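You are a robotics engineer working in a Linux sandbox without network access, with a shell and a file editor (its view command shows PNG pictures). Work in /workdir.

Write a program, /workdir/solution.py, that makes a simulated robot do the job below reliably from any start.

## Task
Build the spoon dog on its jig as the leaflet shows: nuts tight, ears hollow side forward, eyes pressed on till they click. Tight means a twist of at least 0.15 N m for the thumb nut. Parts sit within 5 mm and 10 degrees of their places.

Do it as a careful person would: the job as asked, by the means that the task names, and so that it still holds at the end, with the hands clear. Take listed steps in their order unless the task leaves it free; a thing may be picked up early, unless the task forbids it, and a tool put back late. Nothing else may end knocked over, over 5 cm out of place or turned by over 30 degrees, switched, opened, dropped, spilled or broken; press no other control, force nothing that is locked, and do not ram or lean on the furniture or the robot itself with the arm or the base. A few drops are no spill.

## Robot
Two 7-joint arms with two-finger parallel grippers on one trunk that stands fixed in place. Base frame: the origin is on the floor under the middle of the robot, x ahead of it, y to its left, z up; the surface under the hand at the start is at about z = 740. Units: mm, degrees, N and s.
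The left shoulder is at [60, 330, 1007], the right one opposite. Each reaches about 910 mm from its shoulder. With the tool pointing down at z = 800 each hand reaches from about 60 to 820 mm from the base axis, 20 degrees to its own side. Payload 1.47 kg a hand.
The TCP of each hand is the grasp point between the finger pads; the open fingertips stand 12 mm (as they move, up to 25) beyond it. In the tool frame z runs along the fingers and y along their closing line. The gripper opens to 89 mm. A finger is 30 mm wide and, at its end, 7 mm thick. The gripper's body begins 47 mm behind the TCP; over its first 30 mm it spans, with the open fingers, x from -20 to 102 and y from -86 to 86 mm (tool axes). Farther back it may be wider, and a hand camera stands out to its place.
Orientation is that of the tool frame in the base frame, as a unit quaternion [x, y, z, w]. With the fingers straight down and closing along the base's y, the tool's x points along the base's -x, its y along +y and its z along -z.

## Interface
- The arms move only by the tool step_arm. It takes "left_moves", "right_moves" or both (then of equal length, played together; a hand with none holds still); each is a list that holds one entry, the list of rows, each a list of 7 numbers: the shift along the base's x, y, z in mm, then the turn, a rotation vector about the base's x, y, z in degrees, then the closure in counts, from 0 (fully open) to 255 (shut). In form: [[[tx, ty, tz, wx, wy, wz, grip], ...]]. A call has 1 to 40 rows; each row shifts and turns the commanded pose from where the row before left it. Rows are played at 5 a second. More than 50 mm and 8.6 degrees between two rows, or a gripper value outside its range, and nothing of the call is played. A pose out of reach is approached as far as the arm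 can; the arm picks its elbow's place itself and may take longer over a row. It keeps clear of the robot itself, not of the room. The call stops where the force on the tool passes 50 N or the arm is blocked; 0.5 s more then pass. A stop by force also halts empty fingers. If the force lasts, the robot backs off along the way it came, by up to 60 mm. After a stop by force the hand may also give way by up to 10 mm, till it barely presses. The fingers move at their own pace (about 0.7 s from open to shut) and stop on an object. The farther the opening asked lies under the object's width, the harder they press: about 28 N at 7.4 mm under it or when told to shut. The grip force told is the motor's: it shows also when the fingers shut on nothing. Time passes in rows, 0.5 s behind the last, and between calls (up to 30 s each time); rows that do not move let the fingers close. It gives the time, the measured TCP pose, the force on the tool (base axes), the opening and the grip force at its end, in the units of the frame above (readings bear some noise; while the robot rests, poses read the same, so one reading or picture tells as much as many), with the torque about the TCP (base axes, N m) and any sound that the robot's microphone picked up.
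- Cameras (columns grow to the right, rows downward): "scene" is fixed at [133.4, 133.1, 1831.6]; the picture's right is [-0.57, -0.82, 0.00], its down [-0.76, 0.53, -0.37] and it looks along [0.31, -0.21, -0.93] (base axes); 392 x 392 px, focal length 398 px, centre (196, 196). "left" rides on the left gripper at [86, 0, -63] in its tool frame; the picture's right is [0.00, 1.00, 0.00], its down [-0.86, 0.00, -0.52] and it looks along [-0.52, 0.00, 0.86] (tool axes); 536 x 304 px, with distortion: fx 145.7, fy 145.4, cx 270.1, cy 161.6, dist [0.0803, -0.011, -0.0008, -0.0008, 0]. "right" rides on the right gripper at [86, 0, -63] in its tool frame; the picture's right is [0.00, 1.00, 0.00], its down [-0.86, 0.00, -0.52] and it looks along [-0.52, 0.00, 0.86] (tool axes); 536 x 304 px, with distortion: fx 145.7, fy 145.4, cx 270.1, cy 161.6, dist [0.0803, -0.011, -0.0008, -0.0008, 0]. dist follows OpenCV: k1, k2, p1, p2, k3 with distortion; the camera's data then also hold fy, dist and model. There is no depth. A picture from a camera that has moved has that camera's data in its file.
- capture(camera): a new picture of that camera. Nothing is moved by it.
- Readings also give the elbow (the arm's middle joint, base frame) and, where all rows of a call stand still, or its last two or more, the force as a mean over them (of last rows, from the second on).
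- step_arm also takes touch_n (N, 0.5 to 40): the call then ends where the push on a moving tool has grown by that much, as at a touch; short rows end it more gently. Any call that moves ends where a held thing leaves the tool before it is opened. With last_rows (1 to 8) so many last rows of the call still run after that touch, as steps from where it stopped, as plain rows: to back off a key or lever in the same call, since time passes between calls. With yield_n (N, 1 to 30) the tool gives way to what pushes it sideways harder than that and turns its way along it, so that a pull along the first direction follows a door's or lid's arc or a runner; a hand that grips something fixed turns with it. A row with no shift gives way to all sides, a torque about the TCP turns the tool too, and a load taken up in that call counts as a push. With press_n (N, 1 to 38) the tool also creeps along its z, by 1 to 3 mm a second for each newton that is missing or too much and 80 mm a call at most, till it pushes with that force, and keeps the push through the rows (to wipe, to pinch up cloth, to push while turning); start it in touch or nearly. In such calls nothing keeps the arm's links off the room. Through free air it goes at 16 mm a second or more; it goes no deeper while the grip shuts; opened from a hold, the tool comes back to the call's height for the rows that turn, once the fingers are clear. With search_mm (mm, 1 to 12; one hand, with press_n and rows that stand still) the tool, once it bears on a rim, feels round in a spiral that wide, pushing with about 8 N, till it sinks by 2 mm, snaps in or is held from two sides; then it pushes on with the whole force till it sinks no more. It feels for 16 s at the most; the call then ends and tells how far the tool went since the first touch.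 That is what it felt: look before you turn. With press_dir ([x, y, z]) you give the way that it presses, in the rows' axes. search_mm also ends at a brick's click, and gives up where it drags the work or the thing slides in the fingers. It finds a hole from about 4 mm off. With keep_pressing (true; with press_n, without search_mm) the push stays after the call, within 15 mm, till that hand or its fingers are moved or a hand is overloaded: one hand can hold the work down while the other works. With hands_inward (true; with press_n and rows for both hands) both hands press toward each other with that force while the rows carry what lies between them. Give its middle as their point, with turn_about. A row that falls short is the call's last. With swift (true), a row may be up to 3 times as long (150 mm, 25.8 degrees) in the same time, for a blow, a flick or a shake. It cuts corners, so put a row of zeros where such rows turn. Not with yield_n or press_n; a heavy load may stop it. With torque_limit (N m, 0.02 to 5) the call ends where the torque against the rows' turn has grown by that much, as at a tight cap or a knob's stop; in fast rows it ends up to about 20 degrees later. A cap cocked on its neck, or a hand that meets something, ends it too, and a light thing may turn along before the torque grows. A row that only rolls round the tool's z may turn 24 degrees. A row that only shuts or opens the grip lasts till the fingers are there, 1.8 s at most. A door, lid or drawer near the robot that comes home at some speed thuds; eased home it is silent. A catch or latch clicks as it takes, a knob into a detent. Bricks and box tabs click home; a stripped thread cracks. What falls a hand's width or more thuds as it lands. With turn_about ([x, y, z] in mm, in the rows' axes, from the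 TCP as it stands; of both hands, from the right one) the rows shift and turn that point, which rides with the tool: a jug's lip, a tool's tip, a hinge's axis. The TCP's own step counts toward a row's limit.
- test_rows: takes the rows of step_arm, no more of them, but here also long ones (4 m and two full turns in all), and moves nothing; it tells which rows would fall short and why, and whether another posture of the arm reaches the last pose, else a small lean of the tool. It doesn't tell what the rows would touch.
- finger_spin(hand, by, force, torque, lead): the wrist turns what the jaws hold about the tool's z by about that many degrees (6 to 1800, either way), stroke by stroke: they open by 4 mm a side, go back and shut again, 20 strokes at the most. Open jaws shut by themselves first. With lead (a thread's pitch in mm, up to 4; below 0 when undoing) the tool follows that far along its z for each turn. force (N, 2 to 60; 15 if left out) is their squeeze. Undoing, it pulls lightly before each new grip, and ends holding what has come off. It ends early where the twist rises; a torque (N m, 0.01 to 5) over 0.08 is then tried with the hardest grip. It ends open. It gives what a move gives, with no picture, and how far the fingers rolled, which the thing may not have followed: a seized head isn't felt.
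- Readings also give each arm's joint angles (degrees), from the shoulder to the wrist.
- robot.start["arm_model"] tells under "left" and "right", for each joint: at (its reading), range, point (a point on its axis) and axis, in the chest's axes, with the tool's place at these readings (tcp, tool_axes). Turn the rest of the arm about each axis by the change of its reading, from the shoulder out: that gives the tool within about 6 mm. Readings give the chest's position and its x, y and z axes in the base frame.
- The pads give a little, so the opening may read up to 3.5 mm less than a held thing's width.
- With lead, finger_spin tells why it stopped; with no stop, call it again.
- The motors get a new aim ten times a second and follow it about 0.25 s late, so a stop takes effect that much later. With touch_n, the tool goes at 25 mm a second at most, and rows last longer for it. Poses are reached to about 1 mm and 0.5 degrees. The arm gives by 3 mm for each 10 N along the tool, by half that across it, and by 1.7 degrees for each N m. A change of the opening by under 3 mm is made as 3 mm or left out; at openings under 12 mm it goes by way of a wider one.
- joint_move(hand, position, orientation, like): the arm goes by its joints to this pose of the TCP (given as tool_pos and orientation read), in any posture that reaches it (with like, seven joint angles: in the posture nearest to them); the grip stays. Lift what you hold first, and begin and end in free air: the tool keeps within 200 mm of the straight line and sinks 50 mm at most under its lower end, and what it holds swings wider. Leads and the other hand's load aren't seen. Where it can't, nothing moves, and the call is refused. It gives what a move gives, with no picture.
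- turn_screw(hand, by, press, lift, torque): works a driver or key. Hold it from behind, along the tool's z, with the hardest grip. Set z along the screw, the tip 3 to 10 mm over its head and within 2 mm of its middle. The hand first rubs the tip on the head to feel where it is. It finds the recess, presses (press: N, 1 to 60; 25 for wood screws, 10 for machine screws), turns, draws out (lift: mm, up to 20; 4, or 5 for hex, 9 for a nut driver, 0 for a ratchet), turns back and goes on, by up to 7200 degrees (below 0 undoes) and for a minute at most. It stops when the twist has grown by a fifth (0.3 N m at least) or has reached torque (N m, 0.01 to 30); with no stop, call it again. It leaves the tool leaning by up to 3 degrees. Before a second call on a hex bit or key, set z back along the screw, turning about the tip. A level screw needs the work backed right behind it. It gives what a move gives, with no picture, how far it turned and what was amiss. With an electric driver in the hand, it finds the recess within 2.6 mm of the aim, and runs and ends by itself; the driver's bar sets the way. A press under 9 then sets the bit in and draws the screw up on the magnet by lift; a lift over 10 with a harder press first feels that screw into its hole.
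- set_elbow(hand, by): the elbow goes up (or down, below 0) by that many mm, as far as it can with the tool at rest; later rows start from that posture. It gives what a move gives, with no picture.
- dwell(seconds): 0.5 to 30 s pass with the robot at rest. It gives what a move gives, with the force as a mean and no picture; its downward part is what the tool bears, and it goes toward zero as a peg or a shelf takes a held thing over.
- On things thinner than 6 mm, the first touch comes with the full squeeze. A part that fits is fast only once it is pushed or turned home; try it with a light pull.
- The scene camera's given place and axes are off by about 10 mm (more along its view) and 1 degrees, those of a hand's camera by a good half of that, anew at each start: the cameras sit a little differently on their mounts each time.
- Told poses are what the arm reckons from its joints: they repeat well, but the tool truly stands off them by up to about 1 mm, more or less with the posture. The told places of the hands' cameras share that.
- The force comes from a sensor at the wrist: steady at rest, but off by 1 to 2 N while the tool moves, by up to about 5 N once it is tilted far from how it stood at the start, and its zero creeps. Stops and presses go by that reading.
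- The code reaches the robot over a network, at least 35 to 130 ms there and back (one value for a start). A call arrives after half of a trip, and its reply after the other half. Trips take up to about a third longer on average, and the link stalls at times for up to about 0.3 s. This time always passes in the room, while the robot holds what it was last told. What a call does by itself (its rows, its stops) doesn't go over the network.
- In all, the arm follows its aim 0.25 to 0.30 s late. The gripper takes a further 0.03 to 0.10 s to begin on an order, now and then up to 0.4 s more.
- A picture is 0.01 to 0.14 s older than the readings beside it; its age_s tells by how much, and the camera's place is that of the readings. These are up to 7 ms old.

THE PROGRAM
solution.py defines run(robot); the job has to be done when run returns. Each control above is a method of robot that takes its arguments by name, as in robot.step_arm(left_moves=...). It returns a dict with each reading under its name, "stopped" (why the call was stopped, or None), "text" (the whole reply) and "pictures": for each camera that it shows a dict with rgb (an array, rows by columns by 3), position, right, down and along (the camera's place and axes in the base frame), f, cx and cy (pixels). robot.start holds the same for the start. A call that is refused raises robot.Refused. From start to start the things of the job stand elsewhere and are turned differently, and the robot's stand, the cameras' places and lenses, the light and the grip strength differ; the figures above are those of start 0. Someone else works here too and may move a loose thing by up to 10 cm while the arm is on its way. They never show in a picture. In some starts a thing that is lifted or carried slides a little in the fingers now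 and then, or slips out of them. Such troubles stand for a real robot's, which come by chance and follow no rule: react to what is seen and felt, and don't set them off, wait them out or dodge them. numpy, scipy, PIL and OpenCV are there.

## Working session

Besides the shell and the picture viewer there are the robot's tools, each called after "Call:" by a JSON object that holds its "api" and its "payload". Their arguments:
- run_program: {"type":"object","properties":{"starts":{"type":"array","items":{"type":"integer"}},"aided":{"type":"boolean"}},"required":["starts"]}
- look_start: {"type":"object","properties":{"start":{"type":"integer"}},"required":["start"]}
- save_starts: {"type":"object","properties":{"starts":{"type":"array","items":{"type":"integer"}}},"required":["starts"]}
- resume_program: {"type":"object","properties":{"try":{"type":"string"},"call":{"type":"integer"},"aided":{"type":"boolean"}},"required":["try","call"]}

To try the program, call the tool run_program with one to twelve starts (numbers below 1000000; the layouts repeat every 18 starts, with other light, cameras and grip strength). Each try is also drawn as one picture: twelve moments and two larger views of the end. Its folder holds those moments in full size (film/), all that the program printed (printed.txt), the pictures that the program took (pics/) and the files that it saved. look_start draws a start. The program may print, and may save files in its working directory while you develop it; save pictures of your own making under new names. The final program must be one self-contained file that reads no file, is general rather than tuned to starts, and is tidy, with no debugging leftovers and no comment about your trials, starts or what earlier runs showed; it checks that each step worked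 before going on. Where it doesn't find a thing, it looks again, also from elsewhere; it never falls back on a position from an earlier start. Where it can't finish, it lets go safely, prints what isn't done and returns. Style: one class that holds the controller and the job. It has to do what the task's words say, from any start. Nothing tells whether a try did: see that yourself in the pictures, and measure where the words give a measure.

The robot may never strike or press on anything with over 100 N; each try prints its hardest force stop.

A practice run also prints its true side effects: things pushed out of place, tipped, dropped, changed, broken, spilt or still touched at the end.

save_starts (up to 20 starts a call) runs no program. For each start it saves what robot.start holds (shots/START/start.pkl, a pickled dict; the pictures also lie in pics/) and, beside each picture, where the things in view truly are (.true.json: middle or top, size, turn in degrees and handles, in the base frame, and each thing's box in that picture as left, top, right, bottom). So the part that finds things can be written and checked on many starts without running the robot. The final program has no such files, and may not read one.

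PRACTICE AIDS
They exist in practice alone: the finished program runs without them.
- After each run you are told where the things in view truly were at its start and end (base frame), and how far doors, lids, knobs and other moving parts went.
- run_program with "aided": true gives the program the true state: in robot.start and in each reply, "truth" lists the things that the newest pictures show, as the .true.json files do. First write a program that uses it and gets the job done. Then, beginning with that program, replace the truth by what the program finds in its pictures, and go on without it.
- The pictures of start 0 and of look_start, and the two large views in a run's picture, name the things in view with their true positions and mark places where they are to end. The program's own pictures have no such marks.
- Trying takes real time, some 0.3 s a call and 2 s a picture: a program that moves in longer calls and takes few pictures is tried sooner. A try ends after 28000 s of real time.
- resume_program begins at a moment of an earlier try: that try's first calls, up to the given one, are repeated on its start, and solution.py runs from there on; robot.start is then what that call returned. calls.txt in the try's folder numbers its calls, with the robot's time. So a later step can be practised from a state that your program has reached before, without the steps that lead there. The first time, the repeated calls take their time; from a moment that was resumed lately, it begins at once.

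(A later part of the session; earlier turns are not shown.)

```bash
cd /workdir && cat src/i_plan.py; cat tmp/s3.py tmp/s4.py; cat ck.py
```

```text
    # ------------------------------------------------------------ choosing grasps

    def holder(self, thing):
        return next((hand for hand in HANDS if self.held[hand] is thing), None)

    def strain(self, hand, tools):
        """A quick guess at how ill each tool pose suits a hand."""
        way, place = tools[..., :3, 2], tools[..., :3, 3]
        stretch, lean = norm(place - 270 * way - self.arms[hand].point[1]), angle(way, -Z)
        tips = place[..., 2] + 23 * way[..., 2] - 15 * np.abs(tools[..., 2, 0])
        body = place[..., 2] - 70 * way[..., 2] - 45 * np.sqrt(1.001 - way[..., 2] ** 2)
        fine = (stretch < 745) & (lean < 125) & (np.minimum(tips, body) > TABLE)
        return np.where(fine, (lean / 40) ** 2 + (np.maximum(0, stretch - 660) / 50) ** 2, np.inf)

    def grasp_cost(self, hand, tools, grasps, points, margin, arrives, spins):
        """How tight and awkward it is to come and go with the tool at each pose; infinite if it can't be done."""
        clear = np.zeros(len(tools))
        sites = np.unique(np.column_stack([grasps.width, grasps.centre]), axis=0, return_inverse=True)[1].ravel()
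        for site in range(sites.max() + 1):
            free = np.flatnonzero(sites == site)
            width, centre = grasps.width[free[0]], apply(tools[free], 20 * Z[None]).mean((0, 1))
            near = around(points, centre)
            free = free[hand_clearance(tools[free], opening(width), near[norm(near - centre) < 24], margin) >= margin]
            clear[free] = np.inf
            moves = [(opening(width), 0, shift(0, 0, -back)) for back in (0, 25, 50, 75)]
            moves += [(width, rise, np.eye(4)) for rise in (0, 15, 35)[:3 if arrives else 1]]
            moves += [(width + 13, -2, turn(Z, degrees)) for degrees in range(0, 180, 30) if spins and arrives]
            for gap, rise, move in moves:
                clear[free] = np.minimum(clear[free], self.room(shift(rise * Z) @ tools[free] @ move, gap, near))
                free = free[clear[free] >= margin]
        cost = np.where(clear >= margin, (np.maximum(0, 5 - clear) / 2.5) ** 2, np.inf)
        for move, worst in ((0, np.inf), (30, np.inf), (75, 5.0)):
            free = np.isfinite(cost)
            moved = shift(0, 0, 45) @ tools[free] if arrives and move == 30 else tools[free] @ shift(0, 0, -move)
            cost[free] += np.minimum(self.posture_cost(hand, moved, thinned(points, 12.0))[0] / 3, worst)
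        return cost

    def cheapest(self, hand, thing, start=True, goals=None, screwed=False, count=1, limit=30.0, rough=False):
        """The cheapest grasps with which a hand can take a thing where it is, let go of it at one of the goals,
        or both."""
        held = self.held[hand] is thing
        more = (rough_grasps if rough else low_grasps)(thing, self.things) if start and not held else ()
        grasps = together([grasps_of(thing.kind), *more])
        failed_here = np.zeros(len(grasps.cost))
        for way in self.shunned:
            if way.hand == hand and way.thing.kind is thing.kind and way.then != "nudge":
                alike = norm(grasps.centre - way.centre) + np.abs(grasps.width - way.width) < 1
                alike &= angle(grasps.tool[:, :3, 2], way.tool[:3, 2]) < 20
                grasps.cost += alike * (1.5 + 4 * failed_here)
                failed_here += alike * (start and apart(thing.kind, way.poses[0], thing.pose) < 8)
        if held:
            grasps = Record(tool=inv(thing.in_hand)[None], cost=np.zeros(1), width=np.array([thing.width]),
                            centre=thing.centre[None], low=np.zeros(1, bool))
        if screwed:
            grasps = some(grasps, along_axis(grasps))
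        stations = [thing.pose @ thing.likes] * (start and not held) + [goals] * (goals is not None)
        points = self.obstacles(hand, thing, with_other=False)
        tools = [poses @ grasps.tool[:, None] for poses in stations]
        costs = [self.strain(hand, each) for each in tools]
        sure = [np.full(each.shape, np.inf) for each in costs]
        for side in list(range(len(stations)))[::-1] * (40 if len(grasps.cost) else 0):
            total = np.sort(grasps.cost + sum(each.min(1) for each in sure))
            bound = min(limit, total[min(count, len(total)) - 1] - 0.7)
            hope = costs[side] + (grasps.cost + sum(each.min(1) for each in costs if each is not costs[side]))[:, None]
            open_ = np.flatnonzero((hope < bound) & np.isinf(sure[side]) & (costs[side] < sure[side].min(1)[:, None]))
            if len(open_):
                at = np.unravel_index(open_[np.argsort(hope.ravel()[open_])[:300]], hope.shape)
                costs[side][at] += self.grasp_cost(hand, tools[side][at], some(grasps, at[0]), points,
                                                   0.3 if held else 1.3, stations[side] is goals, screwed)
                sure[side][at] = costs[side][at]
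        total = grasps.cost + sum(each.min(1) for each in sure)
        grasps.cost = total
        return [Record(**vars(some(grasps, at)), hand=hand, thing=thing, then="mount",
                       poses=[poses[each[at].argmin()] for poses, each in zip(stations, sure)])
                for at in np.argsort(total)[:count] if total[at] < limit]

    def free_ground(self, thing):
        """For each cell of the ground, how far it is from the other things and from the table's rim."""
        ground = ground_at(TABLE)
        free = on_table(ground, self.jig, 20) & ~on_slab(ground, self.jig, -25)
        free &= ground[..., 0] < self.jig.pose[0, 3] + 100
        for each in self.things:
            if each.slab:
                free &= ~on_slab(ground, each)
            elif each is not thing:
                free[ground_cells(apply(each.pose, each.points))] = False
        return cv2.distanceTransform(np.uint8(free), cv2.DIST_L2, 5) * CELL

    def hands_for(self, thing):
        return [self.holder(thing)] if self.holder(thing) else HANDS

    def places_aside(self, thing, rests):
        """For the three best free spots on the table, the poses in which a thing may be left there."""
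        room = self.free_ground(thing)
        spots = ground_at(TABLE)[::6, ::6][room[::6, ::6] > 12]
        poses = np.array([spin @ shift(-apply(rest, thing.middle) * [1, 1, 0]) @ rest
                          for rest in rests for spin in SPINS[::2]])
        shapes = apply(poses, thinned(thing.points, 6 + thing.radius / 4))
        free = np.array([room[ground_cells(shapes + spot)].min(1) for spot in spots]).reshape(-1, len(poses))
        stretch = np.max([norm((spots - arm.point[0])[:, :2]) for arm in self.arms.values()], 0)
        worth = np.percentile(free, 80, axis=1).clip(0, 60) + free.max(1).clip(0, 25)
        worth -= 0.3 * np.maximum(stretch - 580, 0) + 0.3 * np.maximum(330 - spots[:, 0], 0)
        worth -= 0.04 * norm((spots - middle_of(thing))[:, :2]) + 0.25 * np.maximum(130 - from_rim(spots, self.jig), 0)
        worth[free.max(1) < 8] = -np.inf
        for _ in range(3):
            if np.isfinite(worth).any():
                best = worth.argmax()
                worth[norm(spots - spots[best]) < 60] = -np.inf
                yield shift(spots[best] + Z) @ poses[free[best] >= min(20, 0.7 * free[best].max())]

    def ways_aside(self, thing, rests):
        """Ways to set a thing down on the table in one of these resting poses."""
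        for goals, hand in itertools.product(self.places_aside(thing, rests), self.hands_for(thing)):
            for way in self.cheapest(hand, thing, goals=goals):
                way.then = "set down"
                yield way

    def ways_by_table(self, thing, rests, goals, screwed, changes):
        """Ways to a goal that set the thing down and take it anew, with that many more changes of grasp."""
        for way in self.ways_aside(thing, rests):
            lying = make_thing(thing.kind, way.poses[-1])
            if thing.kind in STEADY and lying.pose[2, 2] > 0.9:
                lying.pose = levelled(lying.pose, thing.middle)
            set_down(lying, self.things)
            self.things[self.things.index(thing)] = lying
            way.cost += 3 + min((each.cost for each in self.ways(lying, goals, screwed, changes)), default=np.inf)
            self.things[self.things.index(lying)] = thing
            yield way

    def meeting(self, giver, gives, takes, thing):
        """The cost and pose of the best place in the air for a thing on which both hands have these grasps."""
        grasps, joints = {giver: gives, other(giver): takes}, {}
        base = pose(Rotation.align_vectors(-Y, grasps["left"][:3, 2] - grasps["right"][:3, 2])[0].as_matrix())
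        x, y = self.jig.pose[:2, 3]
        places = [shift(x - back, y / 3, z) for back, z in ((90, 855), (110, 900), (55, 900), (110, 970), (55, 970))]
        turns = np.array([turn(Z, yaw) @ turn(X, roll) @ turn(Y, pitch)
                          for yaw in (-25, 0, 25) for roll in (-25, 0, 25) for pitch in range(0, 360, 30)])
        poses = np.concatenate([place @ turns @ base @ shift(-thing.middle) for place in places])
        points = thinned(np.concatenate([apply(each.pose, each.points) for each in self.things
                                         if each is not thing and not self.holder(each)] + [TRUNK]), 10.0)
        cost = sum(0.2 * self.strain(hand, poses @ grasp) for hand, grasp in grasps.items())
        cost += 0.3 * fall_risk(apply(poses, thing.middle[None])[:, 0], self.jig) - 1
        poses, cost = poses[np.argsort(cost)[:260]], np.sort(cost)[:260]
        load = apply(poses, thinned(thing.points, 12.0))
        clear = np.minimum(cKDTree(points).query(load, distance_upper_bound=30)[0], load[..., 2] - TABLE).min(1)
        for grasp in grasps.values():
            clear[clear >= 24] = self.room(poses[clear >= 24] @ grasp, 30, points)
        cost[clear < 24] = np.inf
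        poses, cost = poses[np.argsort(cost)[:70]], np.sort(cost)[:70]
        for hand, grasp in grasps.items():
            awkward, joints[hand] = self.posture_cost(hand, poses @ grasp, points)
            cost += awkward + self.posture_cost(hand, poses @ grasp @ shift(0, 0, -70), points)[0] / 2
        cost[self.between_arms(giver, joints[giver], joints[other(giver)]) < 10] = np.inf
        return cost.min(), poses[cost.argmin()]

    def ways_by_air(self, thing, giver, goals, screwed):
        """Ways to a goal that pass the thing from one hand to the other."""
        taking = self.cheapest(other(giver), thing, False, goals, screwed, 150, 9.0)
        giving = self.cheapest(giver, thing, count=300, limit=12.0) if taking else []
        if not giving:
            return
        likes = thing.likes[::3]
        gives = np.array([way.tool for way in giving])
        takes = np.array([like @ way.tool for way in taking for like in likes])
        cost = np.add.outer([way.cost for way in giving], np.repeat([way.cost for way in taking], len(likes)))
        cost += (np.maximum(0, 95 - angle(gives[:, None, :3, 2], takes[:, :3, 2])) / 18) ** 2
        order, count = np.argsort(cost, axis=None)[:16000], 0
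        for first, second in (np.unravel_index(order[at:at + 800], cost.shape) for at in range(0, len(order), 800)):
            widths = np.array([(giving[a].width, taking[b // len(likes)].width) for a, b in zip(first, second)])
            between, clear = inv(gives[first]) @ takes[second], np.zeros(len(first))
            for mine, theirs in np.unique(widths, axis=0):
                free = np.flatnonzero((widths == (mine, theirs)).all(1))
                clear[free] = 6.0
                moments = ((between, opening(theirs), mine), (inv(between), opening(mine), theirs),
                           (between, theirs, mine), (between @ shift(0, 0, -20), opening(theirs), mine))
                for poses, gap, their_gap in moments:
                    room = hand_clearance(poses[free], gap, hand_points(round(their_gap)), 6.0)
                    clear[free] = np.minimum(clear[free], room)
                    free = free[clear[free] > 1.8]
            total = np.where(clear > 1.8, cost[first, second] + (6 - clear) ** 2 / 6, np.inf)
            for at in np.argsort(total)[:min(3, np.isfinite(total).sum())]:
                way, onward = Record(**vars(giving[first[at]])), taking[second[at] // len(likes)]
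                awkward, way.meeting = self.meeting(giver, way.tool, takes[second[at]], thing)
                way.taker = Record(hand=other(giver), tool=takes[second[at]], width=onward.width,
                                   centre=apply(likes[second[at] % len(likes)], onward.centre), low=False, then="mount")
                way.cost, way.then = total[at] + awkward + 3, "pass"
                count += np.isfinite(awkward)
                yield way
            if count >= 4:
                return

    def ways(self, thing, goals, screwed, changes):
        """Ways to bring a thing to one of the goals with that many changes of grasp."""
        hands, steady = self.hands_for(thing), thing.kind in STEADY
        if changes == 0:
            return [way for hand in hands for way in self.cheapest(hand, thing, True, goals, screwed)]
        if changes == 1:
            ways = [way for hand in hands for way in self.ways_by_air(thing, hand, goals, screwed)]
            count = 4 * (steady or not any(np.isfinite(way.cost) for way in ways))
            by_table = self.ways_by_table(thing, usual_rests(thing), goals, screwed, 0)
            return ways + list(itertools.islice(by_table, count))
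        ways = [way for aside in itertools.islice(self.places_aside(thing, thing.rests[:1]), int(steady))
                for hand in hands for way in self.ways_by_air(thing, hand, aside, False)]
        for rest in thing.rests[1:4]:
            if not any(np.isfinite(way.cost) for way in ways):
                ways += itertools.islice(self.ways_by_table(thing, [rest], goals, screwed, 1), 1)
        return ways

    def plan(self, things, step):
        """The cheapest way to bring one of the things to a step's seat. A hold in which mounting has failed
        is soon given up."""
        goals, ways = self.find(step.support).pose @ step.seat @ step.kind.likes, []
        for changes, good, fair in ((0, 3, 16 if self.holder(things[0]) else 9), (1, 14, np.inf), (2, np.inf, np.inf)):
            for thing in things:
                for way in self.ways(thing, goals, step.finish == "screw", changes):
                    way.cost += 8 * thing.misses * (changes == 0)
                    ways.append(way)
                if min((way.cost for way in ways), default=np.inf) < good:
                    break
            best = min(ways, key=lambda way: way.cost, default=None)
            if best and best.cost < fair:
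                return best
        return self.way_out(things[0])

    def free_run(self, own, way, points):
        """How far a thing's points can be pushed that way before they meet a step, the points or the table's rim."""
        moved = own + np.arange(0, 55, 3)[:, None, None] * way
        stuck = (cKDTree(points).query(moved, distance_upper_bound=3)[0] < 2.5) | (from_rim(moved, self.jig) < 60)
        stuck = (stuck | (moved[..., 2] < floor_under(moved, self.things, -1.0) - 1)).sum(1)
        return 3 * np.append(stuck > np.minimum.accumulate(stuck) + 3, True).argmax() - 3

    def strokes(self, thing, way):
        """For each hand the best stroke with which its shut fingers push a thing that way."""
        own = apply(thing.pose, thinned(thing.points, 2.5))
        points = self.obstacles(HANDS[0], thing, with_other=False)
        run, near = self.free_run(own, way, points), around(points, middle_of(thing) + 15 * way)
        if run < 9:
            return
        tools, cost = pushing_poses(own, way, floor_under(own[None, own[:, 2].argmin()], self.things, 0.0)[0])
        starts, free, lengths = shift(-5 * way) @ tools, np.argsort(cost), np.zeros(len(tools))
        for back in (0, 12, 25, 45):
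            free = free[self.room(starts[free] @ shift(0, 0, -back), 0, near) > 1.8][:400]
        for length in range(0, run + 1, 3):
            free = free[self.room(shift(length * way) @ tools[free], 0, near) > 1.8]
            lengths[free] = length
        free = np.flatnonzero(lengths >= 9)
        for hand in HANDS if len(free) else ():
            total = cost[free] - lengths[free] / 12 + self.strain(hand, tools[free])
            for poses in (tools[free], starts[free] @ shift(0, 0, -45)):
                total += self.posture_cost(hand, poses, thinned(points, 12.0))[0] / 2
            if np.isfinite(total).any():
                at = free[total.argmin()]
                yield Record(hand=hand, thing=thing, then="nudge", cost=total.min(), start=starts[at],
                             move=lengths[at] * way, push=(lengths[at] + 5) * way)

    def nudges(self, thing):
        """Ways to push a small thing along the floor, the cheaper the better it can be taken where it ends."""
        tried = sum(way.then == "nudge" and way.thing.kind is thing.kind for way in self.shunned)
        ground = cKDTree(self.obstacles(HANDS[0], thing, with_other=False)[:, :2])
        for spin in SPINS[tried % 2::2] if thing.radius < 30 and tried < 8 else ():
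            way = min(self.strokes(thing, spin[:3, 0]), key=lambda way: way.cost, default=None)
            if way:
                before, thing.pose = thing.pose, shift(way.move) @ thing.pose
                set_down(thing, self.things)
                grasps = [each.cost for hand in HANDS for each in self.cheapest(hand, thing, limit=10.0)]
                way.cost += 5 + 0.5 * tried + 0.6 * min(grasps, default=15.0)
                way.cost -= min(ground.query(middle_of(thing)[:2])[0], 50) / 20
                thing.pose = before
                yield way

    def way_out(self, thing):
        """A way to push a thing from where it lies ill, or to take it anyhow and put it down elsewhere."""
        ways = [way for hand in HANDS if not self.holder(thing) for way in self.cheapest(hand, thing, rough=True)]
        for way in ways:
            way.then = "put down"
        if not self.holder(thing) and all(way.cost > 6 for way in ways):
            ways += self.nudges(thing)
        if not ways:
            raise Lost(thing, f"there is no way to bring the {thing.name} to its place")
        return min(ways, key=lambda way: way.cost)
from ck import *
import glob,sys
out=[]
for run in sorted(sum([glob.glob(f'runs/{r}_start*') for r in sys.argv[1:]],[])):
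    r=run[5:]; tr=None
    for i in range(0,30):
        try: p=pic(r,i)
        except Exception: continue
        for x in p.truth or []:
            if 'leaflet' in x['name']: tr=x
    if not os.path.exists(f'{run}/p/20.pkl'): continue
    w=world(pic(r,20)); lf=[t for t in w if t.kind is LEAFLET][0]
    rel=lf.pose[:3,3]-w[0].pose[:3,3]
    out.append('%s:%d,%d,%d'%(r.split('start')[1],rel[0],rel[1],round(heading(lf.pose))))
print(' '.join(out))
from ck import *
import sys
run='051_start128'; d=load('runs/%s/c186.pkl'%run)
pics=[pic(run,i) for i in range(6,26)]
things=[t for t in d.things if t.slab or t.kind is LEAFLET or t.racked]
print([(t.name,fmt(middle_of(t))) for t in things])
corner=d.jig.pose[:3,3]*[1,1,0]+TABLE*Z
low,high=corner[:2]+np.transpose(TABLE_TOP)+[(-8,-8),(0,8)]
vol=occupancy(pics,d.jig,things,np.append(low,TABLE-2),np.append(high,TABLE+TALLEST_PART+4))
im=np.uint8(vol.share[0].max(2)*255)[::-1,::-1]; side=np.uint8(vol.share[0].max(0)*255).T[::-1,::-1]
cv2.imwrite('tmp/v.png',cv2.resize(np.vstack([im,side]),None,fx=2.5,fy=2.5))
for k in LEGS.values():
    g=rough_poses(k,vol,things,6,False)
    print(k.name,[(fmt(apply(T,k.middle)),round(heading(T)),round(tried(pics,k,T,things).score,2)) for T in g])
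from harness import *
import os
def load(path):
    path=os.path.abspath(path); os.chdir('/workdir/tmp')
    d=Dev(Record(start={}),path); os.chdir('/workdir'); d.checkpoint=lambda:None
    d.step=next((s for s in d.steps if not s.thing),None)
    return d
def wstr(w): return '%s %s c%.1f w%.1f tip%s z%s y%s'%(w.hand[0],w.then,w.cost,w.width,fmt(apply(w.tool,finger_tip(w.width)*Z)),fmt(w.tool[:3,2]),fmt(w.tool[:3,1]))
def pic(run,i):
    p=pickle.load(open(f'/workdir/runs/{run}/p/{i}.pkl','rb')); p.load=p.load.astype(float); return p
def world(p): return [make_thing(KINDS[n],T) for n,T in p.world]
```

```bash
cd /workdir && sed -n 285,370p src/h_robot.py; sed -n 1,300p src/j_job.py
```

```text
    def path_through(self, hand, stops):
        """The postures and tool poses on the way through some postures, and how far the tool has come at each."""
        steps = [int((np.abs(b - a) * [3, 3, 2, 2, 1.3, 1.3, 0.8]).max() / 3) + 1 for a, b in zip(stops, stops[1:])]
        joints = np.vstack([np.linspace(a, b, count + 1) for a, b, count in zip(stops, stops[1:], steps)])
        tools = forward(self.arms[hand], joints)[0]
        along = np.concatenate([[0], np.cumsum(norm(np.diff(tools[:, :3, 3], axis=0)))])
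        return Record(stops=stops, joints=joints, tools=tools, along=along)

    def can_follow(self, hand, tools):
        """Whether the arm, in the postures that it would pick itself, can take the tool through the poses."""
        ways = (rows_along([self.tool(hand), *tools], self.grip[hand], 20 * 1.3 ** n, 8 * 1.3 ** n) for n in range(16))
        try:
            answer = self.call("test_rows", **{hand + "_moves": [next(rows for rows in ways if len(rows) <= 40)]})
        except Trouble:
            return False
        if "fall short" in answer["text"]:  # note
            self.note("would fall short", answer["text"][:230])  # note
        if "no clear posture" in answer["text"]:
            raise Blocked(f"out of the {hand} hand's reach")
        return "fall short" not in answer["text"]

    def route(self, hand, goal, slack, by_rows=True):
        """A clear path to a posture, which may be tighter than wished by `slack` mm. A load is carried low and away
        from the table's rim."""
        paths = (self.path_through(hand, stops) for stops in self.detours(hand, self.joints(hand), goal))
        if self.held[hand]:
            load = apply(self.held[hand].in_hand, self.held[hand].middle[None])

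            def risk(path):
                return fall_risk(apply(path.tools[1:], load)[:, 0], self.jig) @ np.diff(path.along)

            paths = itertools.chain(sorted(itertools.islice(paths, 48), key=risk), paths)
        best, most = None, -slack
        for number, path in enumerate(paths):
            clear = np.minimum(self.tool_room(hand, path.tools), self.link_room(hand, path.joints) + 12)
            wanted = np.minimum(clear[0] + 0.15 * path.along, clear[-1] + 0.15 * (path.along[-1] - path.along))
            spare = (clear - wanted.clip(None, 20)).min()
            if spare > most and (spare > -1.5 or clear.min() > min(4, clear[0] - 1, clear[-1] - 1)):
                if not by_rows or self.can_follow(hand, path.tools):
                    best, most, path.clear = path, spare, clear
            if best and most > -1.5 - 0.2 * max(0, number - 24):
                break
        self.note("route", hand, number, most if best else "none")
        if not best:
            raise Blocked(f"no clear way for the {hand} hand")
        return best

    def follow(self, hand, goal, target, rest=1, slack=np.inf):
        """Takes the tool to the pose of a posture by a clear way, feeling along where that is tight."""
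        path = self.route(hand, goal, slack)
        tools, self.trail[hand] = path.tools, self.trail[hand][-2:] + [path.stops]
        off_start, off_end = self.tool(hand)[:3, 3] - tools[0, :3, 3], target[:3, 3] - tools[-1, :3, 3]
        tools[:, :3, 3] += np.linspace(off_start, off_end, len(tools))
        tools[-1], tight = target, maximum_filter(path.clear < 8, 7)
        for stretch in np.split(np.arange(len(tools)), np.flatnonzero(np.diff(tight)) + 1):
            if tight[stretch[0]]:
                self.note("tight", hand, path.clear[stretch].min(), path.along[stretch[[0, -1]]], path.along[-1])
                self.line(hand, *tools[stretch], stride=6.0, rest=rest, touch_n=12)
            else:
                self.line(hand, *tools[stretch], stride=24.0 if self.held[hand] else 42.0, rest=rest)

    def wound(self, hand):
        """Whether the arm, which picks its own posture, has wound itself far from the one that the plans give it."""
        joints = np.array(self.readings[hand + "_joint angles"])
        planned = inverse(self.arms[hand], self.tool(hand)[None])[0][0]
        return np.abs(planned - joints)[:6].max() > 75 or abs(joints[0]) + abs(joints[2]) > 180

    def move_joints(self, hand, target, like):
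        self.call("joint_move", hand=hand, position=target[:3, 3].tolist(), like=list(map(float, like)),
                  orientation=Rotation.from_matrix(target[:3, :3]).as_quat().tolist())

    def rise(self, hand, by_joints):
        """Raises a hand into the free air over the things, as far as the arm's posture lets it."""
        arm = self.arms[hand]
        self.call("set_elbow", hand=hand, by=200)
        above = self.lifted(hand, self.joints(hand), FREE_AIR + 40 - self.tool(hand)[2, 3])
        outward = np.array([shift(0, share * arm.point[0, 1], 0) for share in (0, 0.25, 0.5, 0.75)])
        goals = inverse(arm, outward @ forward(arm, above[None])[0][0], above, 10)[0]
        goal = goals[self.link_room(hand, goals).clip(None, 25).argmax()]
        if not by_joints:
            return self.follow(hand, goal, forward(arm, goal[None])[0][0])
        for stop in forward(arm, np.array(self.route(hand, goal, np.inf, False).stops))[0]:
            if norm((stop - self.tool(hand))[:3, 3]) > 10:
                self.move_joints(hand, stop, self.readings[hand + "_joint angles"])

    def unwind(self, hand):

    # ------------------------------------------------------------ taking and leaving things

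    def side_views(self, hand, base, away):
        """Two tool poses beside the given one that show what is before the fingers from different sides."""
        offsets = np.array(list(itertools.product((-50, -25, 0), (-45, -25, 0, 25, 45), (0, 25, 55))), float)
        moves = offsets @ np.array([base[:3, 0], base[:3, 1], away])
        tools = np.array([shift(move * share) @ base for move in moves for share in (0.25, 0.5, 0.75, 1)] + [base])
        clear = self.tool_room(hand, tools)
        joints, awkward = inverse(self.arms[hand], np.concatenate([tools[3::4], [base]]))
        fine = (clear[:-1].reshape(-1, 4).min(1) > min(12, clear[-1] - 2)) & np.isfinite(awkward[:-1])
        fine &= np.abs(joints[:-1] - joints[-1]).max(1) < 60
        if not fine.any():
            return base, base
        return [tools[3::4][np.where(fine, offsets @ [-0.6, side, -0.4], -np.inf).argmax()] for side in (1, -1)]

    def come_up_to(self, hand, target, away, short):
        """Brings the tool to that many mm short of a pose, by way of places that show it from different sides.
        Returns the pictures from these places."""
        near, base = shift(away * short) @ target, shift(away * (short + 25)) @ target
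        if np.isinf(inverse(self.arms[hand], base[None])[1][0]):
            base = near
        first, second = self.side_views(hand, base, away)
        self.travel(hand, first, 2)
        pictures = [self.picture(hand)]
        for way in ((base, second), (base, near)):
            self.line(hand, *way, stride=20.0, rest=2)
            pictures.append(self.picture(hand))
        return pictures

    def beside(self, thing):
        """All else that may hide a thing from a camera, the fingers that hold something included."""
        fingers = [make_thing(make_kind("fingers", finger_mesh(self.gap(hand)), 9.0), self.tool(hand))
                   for hand in HANDS if self.held[hand]]
        return [each for each in self.things if each is not thing] + fingers

    def locate(self, pictures, thing, T):
        """The pose, near the given one, that a loose or held thing has in close pictures."""
        seen = make_thing(thing.kind, T)
        level = stands(seen) and not self.holder(thing)
        doubt = np.array([2.5, 2.5, 1.5, *((0.4, 0.4, 2.5) if level else (3, 3, 4))])
        if len(thing.likes) > 1 and not level:
            doubt[3:] = 8
        score = fit(pictures, seen, doubt, self.beside(thing), rounds=4)
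        self.note("locate", thing.name, score, "was", thing.score, untwist(inv(T) @ seen.pose) * [1, 1, 1, 57.3, 57.3, 57.3])
        if score < min(0.33, 0.6 * thing.score):
            raise Lost(thing, f"the {thing.name} isn't where it was")
        if len(thing.likes) > 1:
            lean = Rotation.align_vectors(seen.pose[:3, 2], T[:3, 2])[0].as_matrix()
            return pose(lean @ T[:3, :3], middle_of(seen)) @ shift(-thing.middle)
        return seen.pose

    def take(self, thing, way, T):
        """Closes a hand on a thing that has about that pose."""
        hand, giver, tip = way.hand, self.holder(thing), finger_tip(way.width)
        self.shape_hand(hand, opening(way.width))
        points = apply(inv(way.tool), thing.points)
        depth = tip - points[(np.abs(points[:, 0]) < 20) & (np.abs(points[:, 1]) < way.width / 2 + 12), 2].min()
        short = min(depth, 40) + 10
        T = self.locate(self.come_up_to(hand, T @ way.tool, -(T @ way.tool)[:3, 2], short), thing, T)
        target = over_floor(T @ way.tool, way.width, self.things) if way.low else T @ way.tool
        if not giver:
            thing.pose, near = T, around(self.obstacles(hand, thing), target[:3, 3])
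            if self.room(target[None], opening(way.width), near)[0] < -1.5:
                raise Trouble(f"no room for the fingers at the {thing.name}")
        self.line(hand, target @ shift(0, 0, 5 - short), stride=5.0)
        if way.low:
            self.feel(hand, target @ shift(0, 0, 5), 3.0, 1.5)
        else:
            self.feel(hand, target, 5.0, 4.0)
        self.note("at grasp", thing.name, (inv(target) @ self.tool(hand))[:3, 3])
        if (inv(target) @ self.tool(hand))[2, 3] < -2.5:
            self.line(hand, self.tool(hand) @ shift(0, 0, -short))
            raise Lost(thing, f"the fingers met something at the {thing.name}")
        self.set_gap(hand, 0.0)
        self.note("closed", self.gap(hand), "for", way.width, self.readings[hand + "_ft_force"])
        least = way.width - 4.5 if len(thing.likes) > 1 and way.then != "put down" else 0.8
        if not least < self.gap(hand) < way.width + 3.2:
            self.let_go(hand, short, way.width)
            raise Lost(thing, f"the fingers didn't close on the {thing.name}")
        in_hand = inv(self.tool(hand)) @ T
        thing.in_hand = shift(0, -apply(in_hand, way.centre)[1], 0) @ in_hand
        width = thing.width if giver else None
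        thing.width, thing.centre, thing.gap, thing.misses = way.width, way.centre, self.gap(hand), 0
        self.held[hand], thing.pose, thing.down = thing, self.tool(hand) @ thing.in_hand, -self.tool(hand)[2, :3]
        if giver:
            self.let_go(giver, 50, width)

    def let_go(self, hand, distance, width):
        """Opens the fingers and draws them back."""
        self.held[hand] = None
        self.set_gap(hand, opening(width))
        backs = [self.tool(hand) @ shift(0, 0, -length) for length in (distance, distance / 2, 12)]
        reached = np.isfinite(inverse(self.arms[hand], np.array(backs), self.joints(hand))[1])
        self.line(hand, backs[reached.argmax() if reached.any() else -1], stride=8.0)

    def lift(self, hand):
        """Raises what a hand has just taken: straight out of a rest, else slantwise away from what is near it."""
        thing = self.held[hand]
        ways = [Z] + [unit(turn(Z, yaw)[:3, 0] + rise * Z) for rise in (1.2, 0.4) for yaw in range(0, 360, 45)]
        lengths = (8, 13, 18, 24, 30, 37, 45)[2 * thing.racked:]
        tools = np.array([shift(way * length) @ self.tool(hand) for way in ways for length in lengths])
        clear = self.tool_room(hand, tools).reshape(len(ways), -1).clip(None, 12)
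        free = clear[0].min() > 6 and clear[0, 2:].min() > 10
        worth = clear.min(1) + 0.4 * clear[:, -1] + 2 * (np.arange(len(ways)) == 0)
        best = 0 if free or thing.racked else worth.argmax()
        self.note("lift", best, clear[0].min(), clear[best].min(), clear[best, -1])
        thing.racked = False
        self.line(hand, shift(ways[best] * (18 if free else 45)) @ self.tool(hand), stride=6.0)

    def watch(self, hand):
        """The other hand's pictures of what a hand holds, from sides square to its own camera's."""
        thing, pictures = self.held[hand], []
        points = apply(thing.in_hand, thinned(thing.points, thing.radius))
        sides_seen = [unit((self.tool(hand) @ MOUNT)[:3, 3] - middle_of(thing))]

        def dislike(tools, sides):
            eyes = (inv(self.tool(hand)) @ tools @ MOUNT)[:, None, None, :3, 3]
            sights = points[:, None] + unit(eyes - points[:, None]) * np.vstack([5, 12, 22, 35, 55, 80, 110])
            screened = hand_distance(sights.reshape(-1, 3), self.gap(hand)).reshape(sights.shape[:3]).min(2) < 0
            return 6 * screened.mean(1) + 5 * ((sides @ np.transpose(sides_seen)) ** 2).sum(1)

        self.shape_hand(other(hand), 60.0)
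        for _ in range(2):
            with contextlib.suppress(Blocked):
                pictures.append(self.look_at(other(hand), middle_of(thing), 115 + 0.6 * thing.radius, dislike))
                sides_seen.append(unit(camera(pictures[-1])[:3, 3] - middle_of(thing)))
                self.note("watch", sides_seen[-1] * 10, norm(camera(pictures[-1])[:3, 3] - middle_of(thing)), "own", sides_seen[0] * 10)
        self.park(other(hand))
        return pictures

    def measure_hold(self, hand, own, watched):
        """Fits the pose that a thing has in the hand, where it may have slid, to that hand's own pictures and the
        other hand's; returns how far it was off."""
        thing, tool = self.held[hand], self.tool(hand)
        pictures = [Record(**{**vars(picture), "told": tool, "load": picture.load[:0]}) for picture in own] + watched
        axes, others = tool @ shift(apply(thing.in_hand, thing.centre)), self.beside(thing)

        def refit(T, doubt=(0.8, 0.5, 0.8, 1.5, 2, 1.5)):
            guess = make_thing(thing.kind, T)
            guess.score = fit(pictures, guess, np.array(doubt), others, axes, rounds=4)
            return guess

        seen = refit(thing.pose)
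        self.note("  first fit", seen.score)
        for drop, swing in sorted(itertools.product((0, 7, 14, 21), (0, -10, 10, -20, 20, -30, 30)), key=norm):
            slide = shift(drop * thing.down) @ turn(Y, np.degrees(swing / max(thing.radius, 40)))
            guess = refit(axes @ slide @ inv(axes) @ thing.pose, (1.5, 0.6, 3, 2.5, 7 if thing.radius > 12 else 3, 4))
            if guess.score > max((1.3 if swing else 1.1) * seen.score, seen.score + max(guess.marks, 25) ** -0.5):
                seen = refit(guess.pose)
            if seen.score > 0.5 or not watched:
                break
        change = apart(thing.kind, seen.pose, thing.pose)
        self.note("in hand", thing.name, drop, swing, seen.score, seen.marks,
                  apply(inv(tool) @ seen.pose, thing.centre) - apply(thing.in_hand, thing.centre), untwist(inv(tool) @ seen.pose @ inv(thing.in_hand))[3:] * 57.3)
        if seen.score < 0.3:
            thing.misses += 1
            raise Trouble(f"the {thing.name} can't be made out in the fingers")
        thing.pose, thing.in_hand = seen.pose, inv(tool) @ seen.pose
        thing.misses += 0.4 * (change > 3)
        return change

    def set_aside(self, hand, goal):
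        """Sets what a hand holds down on the table, from a little above."""
        thing = self.held[hand]
        target = goal @ inv(thing.in_hand)
        self.line(hand, shift(0, 0, 12) @ target, stride=6.0)
        self.feel(hand, shift(0, 0, -4) @ target, 3.0, 1.5)
        self.note("set down", thing.name, (inv(goal) @ thing.pose)[:3, 3])
        self.let_go(hand, 40, thing.width)
        if thing.misses or not (stands(thing) and thing.pose[2, 2] > 0):
            self.look_closely(thing)

    def put_down(self, hand):
        """Feels what a hand holds down onto the table, however it may sit in the fingers."""
        thing = self.held[hand]
        self.park(other(hand))
        turns = np.array([facing((0, 0, 0), 0, lean) @ turn(Z, roll) for lean in (0, 25, 50)
                          for roll in range(0, 360, 90 if lean else 360)])
        riding = np.concatenate([apply(thing.in_hand, thing.points), hand_points(round(self.gap(hand)))])
        turns[:, 2, 3] = 30 - apply(turns, riding)[..., 2].min(1)
        points = thinned(self.obstacles(hand, with_other=False), 8.0)
        for goals in self.places_aside(thing, turns @ thing.in_hand):
            tools = goals @ inv(thing.in_hand)
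            cost = self.posture_cost(hand, tools, points)[0] + apply(goals, thing.middle[None])[:, 0, 2] / 6
            cost[(self.tool_room(hand, tools) < 10) | (self.tool_room(hand, shift(0, 0, -22) @ tools) < 5)] = np.inf
            if np.isfinite(cost).any():
                self.travel(hand, tools[cost.argmin()])
                self.feel(hand, shift(0, 0, -60) @ self.tool(hand), 3.0, 3.0)
                return self.let_go(hand, 60, thing.width + 15)
        raise Trouble(f"no room to put the {thing.name} down")

    def shake_out(self, hand):
        """Opens shut fingers low over the table: a small thing that has slipped may lie behind their pads."""
        self.held[hand] = thing = make_thing(EYE, self.tool(hand))
        thing.in_hand, thing.gap, thing.width = shift(0, 0, finger_tip(0) - 12), 0.0, 60.0
        with contextlib.suppress(Trouble):
            self.put_down(hand)
        self.note("shaken out", hand, self.gap(hand))
        self.held[hand] = None

    def nudge(self, way):
        """Pushes a thing along the floor with the shut fingers' tips."""
        hand, thing = way.hand, way.thing
        self.note("nudge", thing.name, hand, way.cost, way.move, "z", way.start[:3, 2], "x", way.start[:3, 0])
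        self.shape_hand(hand, 0.0)
        seen = self.locate(self.come_up_to(hand, way.start, -way.start[:3, 2], 30), thing, thing.pose)
        start = shift(((apply(seen, thing.middle) - middle_of(thing)) * [1, 1, 0]).clip(-2, 2)) @ way.start
        self.line(hand, start @ shift(0, 0, -22), stride=5.0)
        if not self.feel(hand, start @ shift(0, 0, -4), 3.0, 3.0):
            met = self.feel(hand, shift(0, 0, -2.5) @ start, 3.0, 1.0)
            start = shift(0, 0, 1.5) @ self.tool(hand) if met else start
            self.line(hand, start, stride=1.0)
            self.note("  at start", met, self.tool(hand)[:3, 3] - way.start[:3, 3])
            self.feel(hand, shift(way.push) @ start, 4.0, 3.0)
            self.note("  pushed", self.tool(hand)[:3, 3] - start[:3, 3], self.force(hand))
            thing.pose = shift(self.tool(hand)[:3, 3] - start[:3, 3]) @ thing.pose
            self.feel(hand, start, 4.0, 4.0)
        self.line(hand, self.tool(hand) @ shift(0, 0, -45), stride=6.0)
        self.set_gap(hand, 6.0)
        raise Lost(thing, f"the {thing.name} had to be pushed from where it lay")

    def carry_out(self, way):
        """Does the next move of a plan: pushes its thing, takes it, sets it down or passes it on."""
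        hand, thing = way.hand, way.thing
        if way.then == "nudge":
            self.park(other(hand))
            return self.nudge(way)
        self.note("way", thing.name, hand, way.then, way.cost, "width", way.width, "tip", apply(way.tool, finger_tip(way.width) * Z),
                  "z", way.tool[:3, 2], "leans", [round(angle((T @ way.tool)[:3, 2], -Z)) for T in way.poses])
        self.park(other(hand))
        if not self.held[hand]:
            self.take(thing, way, way.poses[0])
            thing.misses = MOST_MISSES * (way.then == "put down")
            return self.lift(hand)
        halt = way.meeting if way.then == "pass" else shift(0, 0, 30) @ way.poses[-1]
        self.travel(hand, halt @ inv(thing.in_hand), 2)
        if self.measure_hold(hand, [self.picture(hand)], self.watch(hand)) > 3:
            return
        if way.then == "pass":
            self.take(thing, way.taker, thing.pose)
        else:
            self.set_aside(hand, way.poses[-1])

    # ------------------------------------------------------------ mounting

    def align(self, pictures, support):
        """Fits the pose that a support has for the hand that took the pictures, and carries the dog along."""
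        before, turns = support.pose, [1.0, 1.0, 3.0]
        if support.kind is not SKULL:
            support.pose = pose(self.jig.pose[:3, :3], middle_of(support)) @ shift(-support.middle)
            turns = [0.03, 0.03, 0.1]
        score = fit(pictures, support, np.array([1.8, 1.8, 1.2, *turns]),
                    [each for each in self.things if each not in self.held.values()], rounds=4)
        change = shift(middle_of(support) - apply(before, support.middle))
        self.note("align", support.name, score, support.marks, untwist(inv(before) @ support.pose) * [1, 1, 1, 57.3, 57.3, 57.3])
        if score < 0.22:
            support.pose = before
            raise Trouble(f"the {support.name} isn't as it should be")
        for thing in self.things:
            if thing is not support and support.kind is not SKULL and (thing.placed or thing is self.jig):
                thing.pose = change @ thing.pose

    def agree_on(self, pictures, support):
        """Shifts pictures so that they show a support where it is known to be."""
        for picture in pictures:
            seen = make_thing(support.kind, support.pose)
            score = fit([picture], seen, np.array([1.2, 1.2, 1.2, 0.02, 0.02, 0.02]), self.beside(support))
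            self.note("  agree", score, seen.marks, middle_of(support) - middle_of(seen))
            if score > 0.25:
                picture.told = shift(middle_of(support) - middle_of(seen)) @ picture.told
        return pictures

    def press(self, hand, force, rows=9, aside=(0, 0)):
        """Pushes down with that force, aslant by as much as the arm gives outward under it, and moves aside."""
        outward = unit((self.tool(hand)[:3, 3] - self.arms[hand].point[0]) * [1, 1, 0])
        self.play(hand, [[*np.divide(aside, 3), 0, 0, 0, 0, self.grip[hand]]] * 3 + self.still(hand, rows - 3),
                  press_n=force, press_dir=unit(-Z - 0.26 * outward).tolist())

    def off_seat(self, hand, goal):
        return self.held[hand].pose[:3, 3] - goal[:3, 3]

    def peck(self, hand, step, goal, spot):
        """Lowers the held part over a spot near its seat till it touches or is well in. Tells where it then is."""
        off = self.off_seat(hand, goal)
        rise = max(step.entry + 3.5 - off[2], 4.0 * (off[2] < step.entry + 1.5))
        moves = [(0, 0, rise / 2), (0, 0, rise / 2), (*(spot - off[:2]), 0), (0, 0, 0)]
        self.play(hand, [[*move, 0, 0, 0, self.grip[hand]] for move in moves])
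        self.feel(hand, shift(0, 0, step.inside - 4.5 - self.off_seat(hand, goal)[2]) @ self.tool(hand), 3.0, 1.0)
        self.note("  peck", spot, self.off_seat(hand, goal))
        return self.off_seat(hand, goal)

    def find_way_in(self, hand, step, goal):
        """Pecks about over a seat till the held part goes in. A shallow seat is told by the height of its rim."""
        inside, tries = step.inside, []
        if step.finish != "rest":
            aside, sink = {"click": (4.0, 2.5), "screw": (5.0, 1.5)}[step.finish]
            inside = self.peck(hand, step, goal, np.array([0.0, aside]))[2] - sink
        reach = step.play + min(1.6 + 0.8 * self.held[hand].misses, 2.4)
        for _ in range(12):
```

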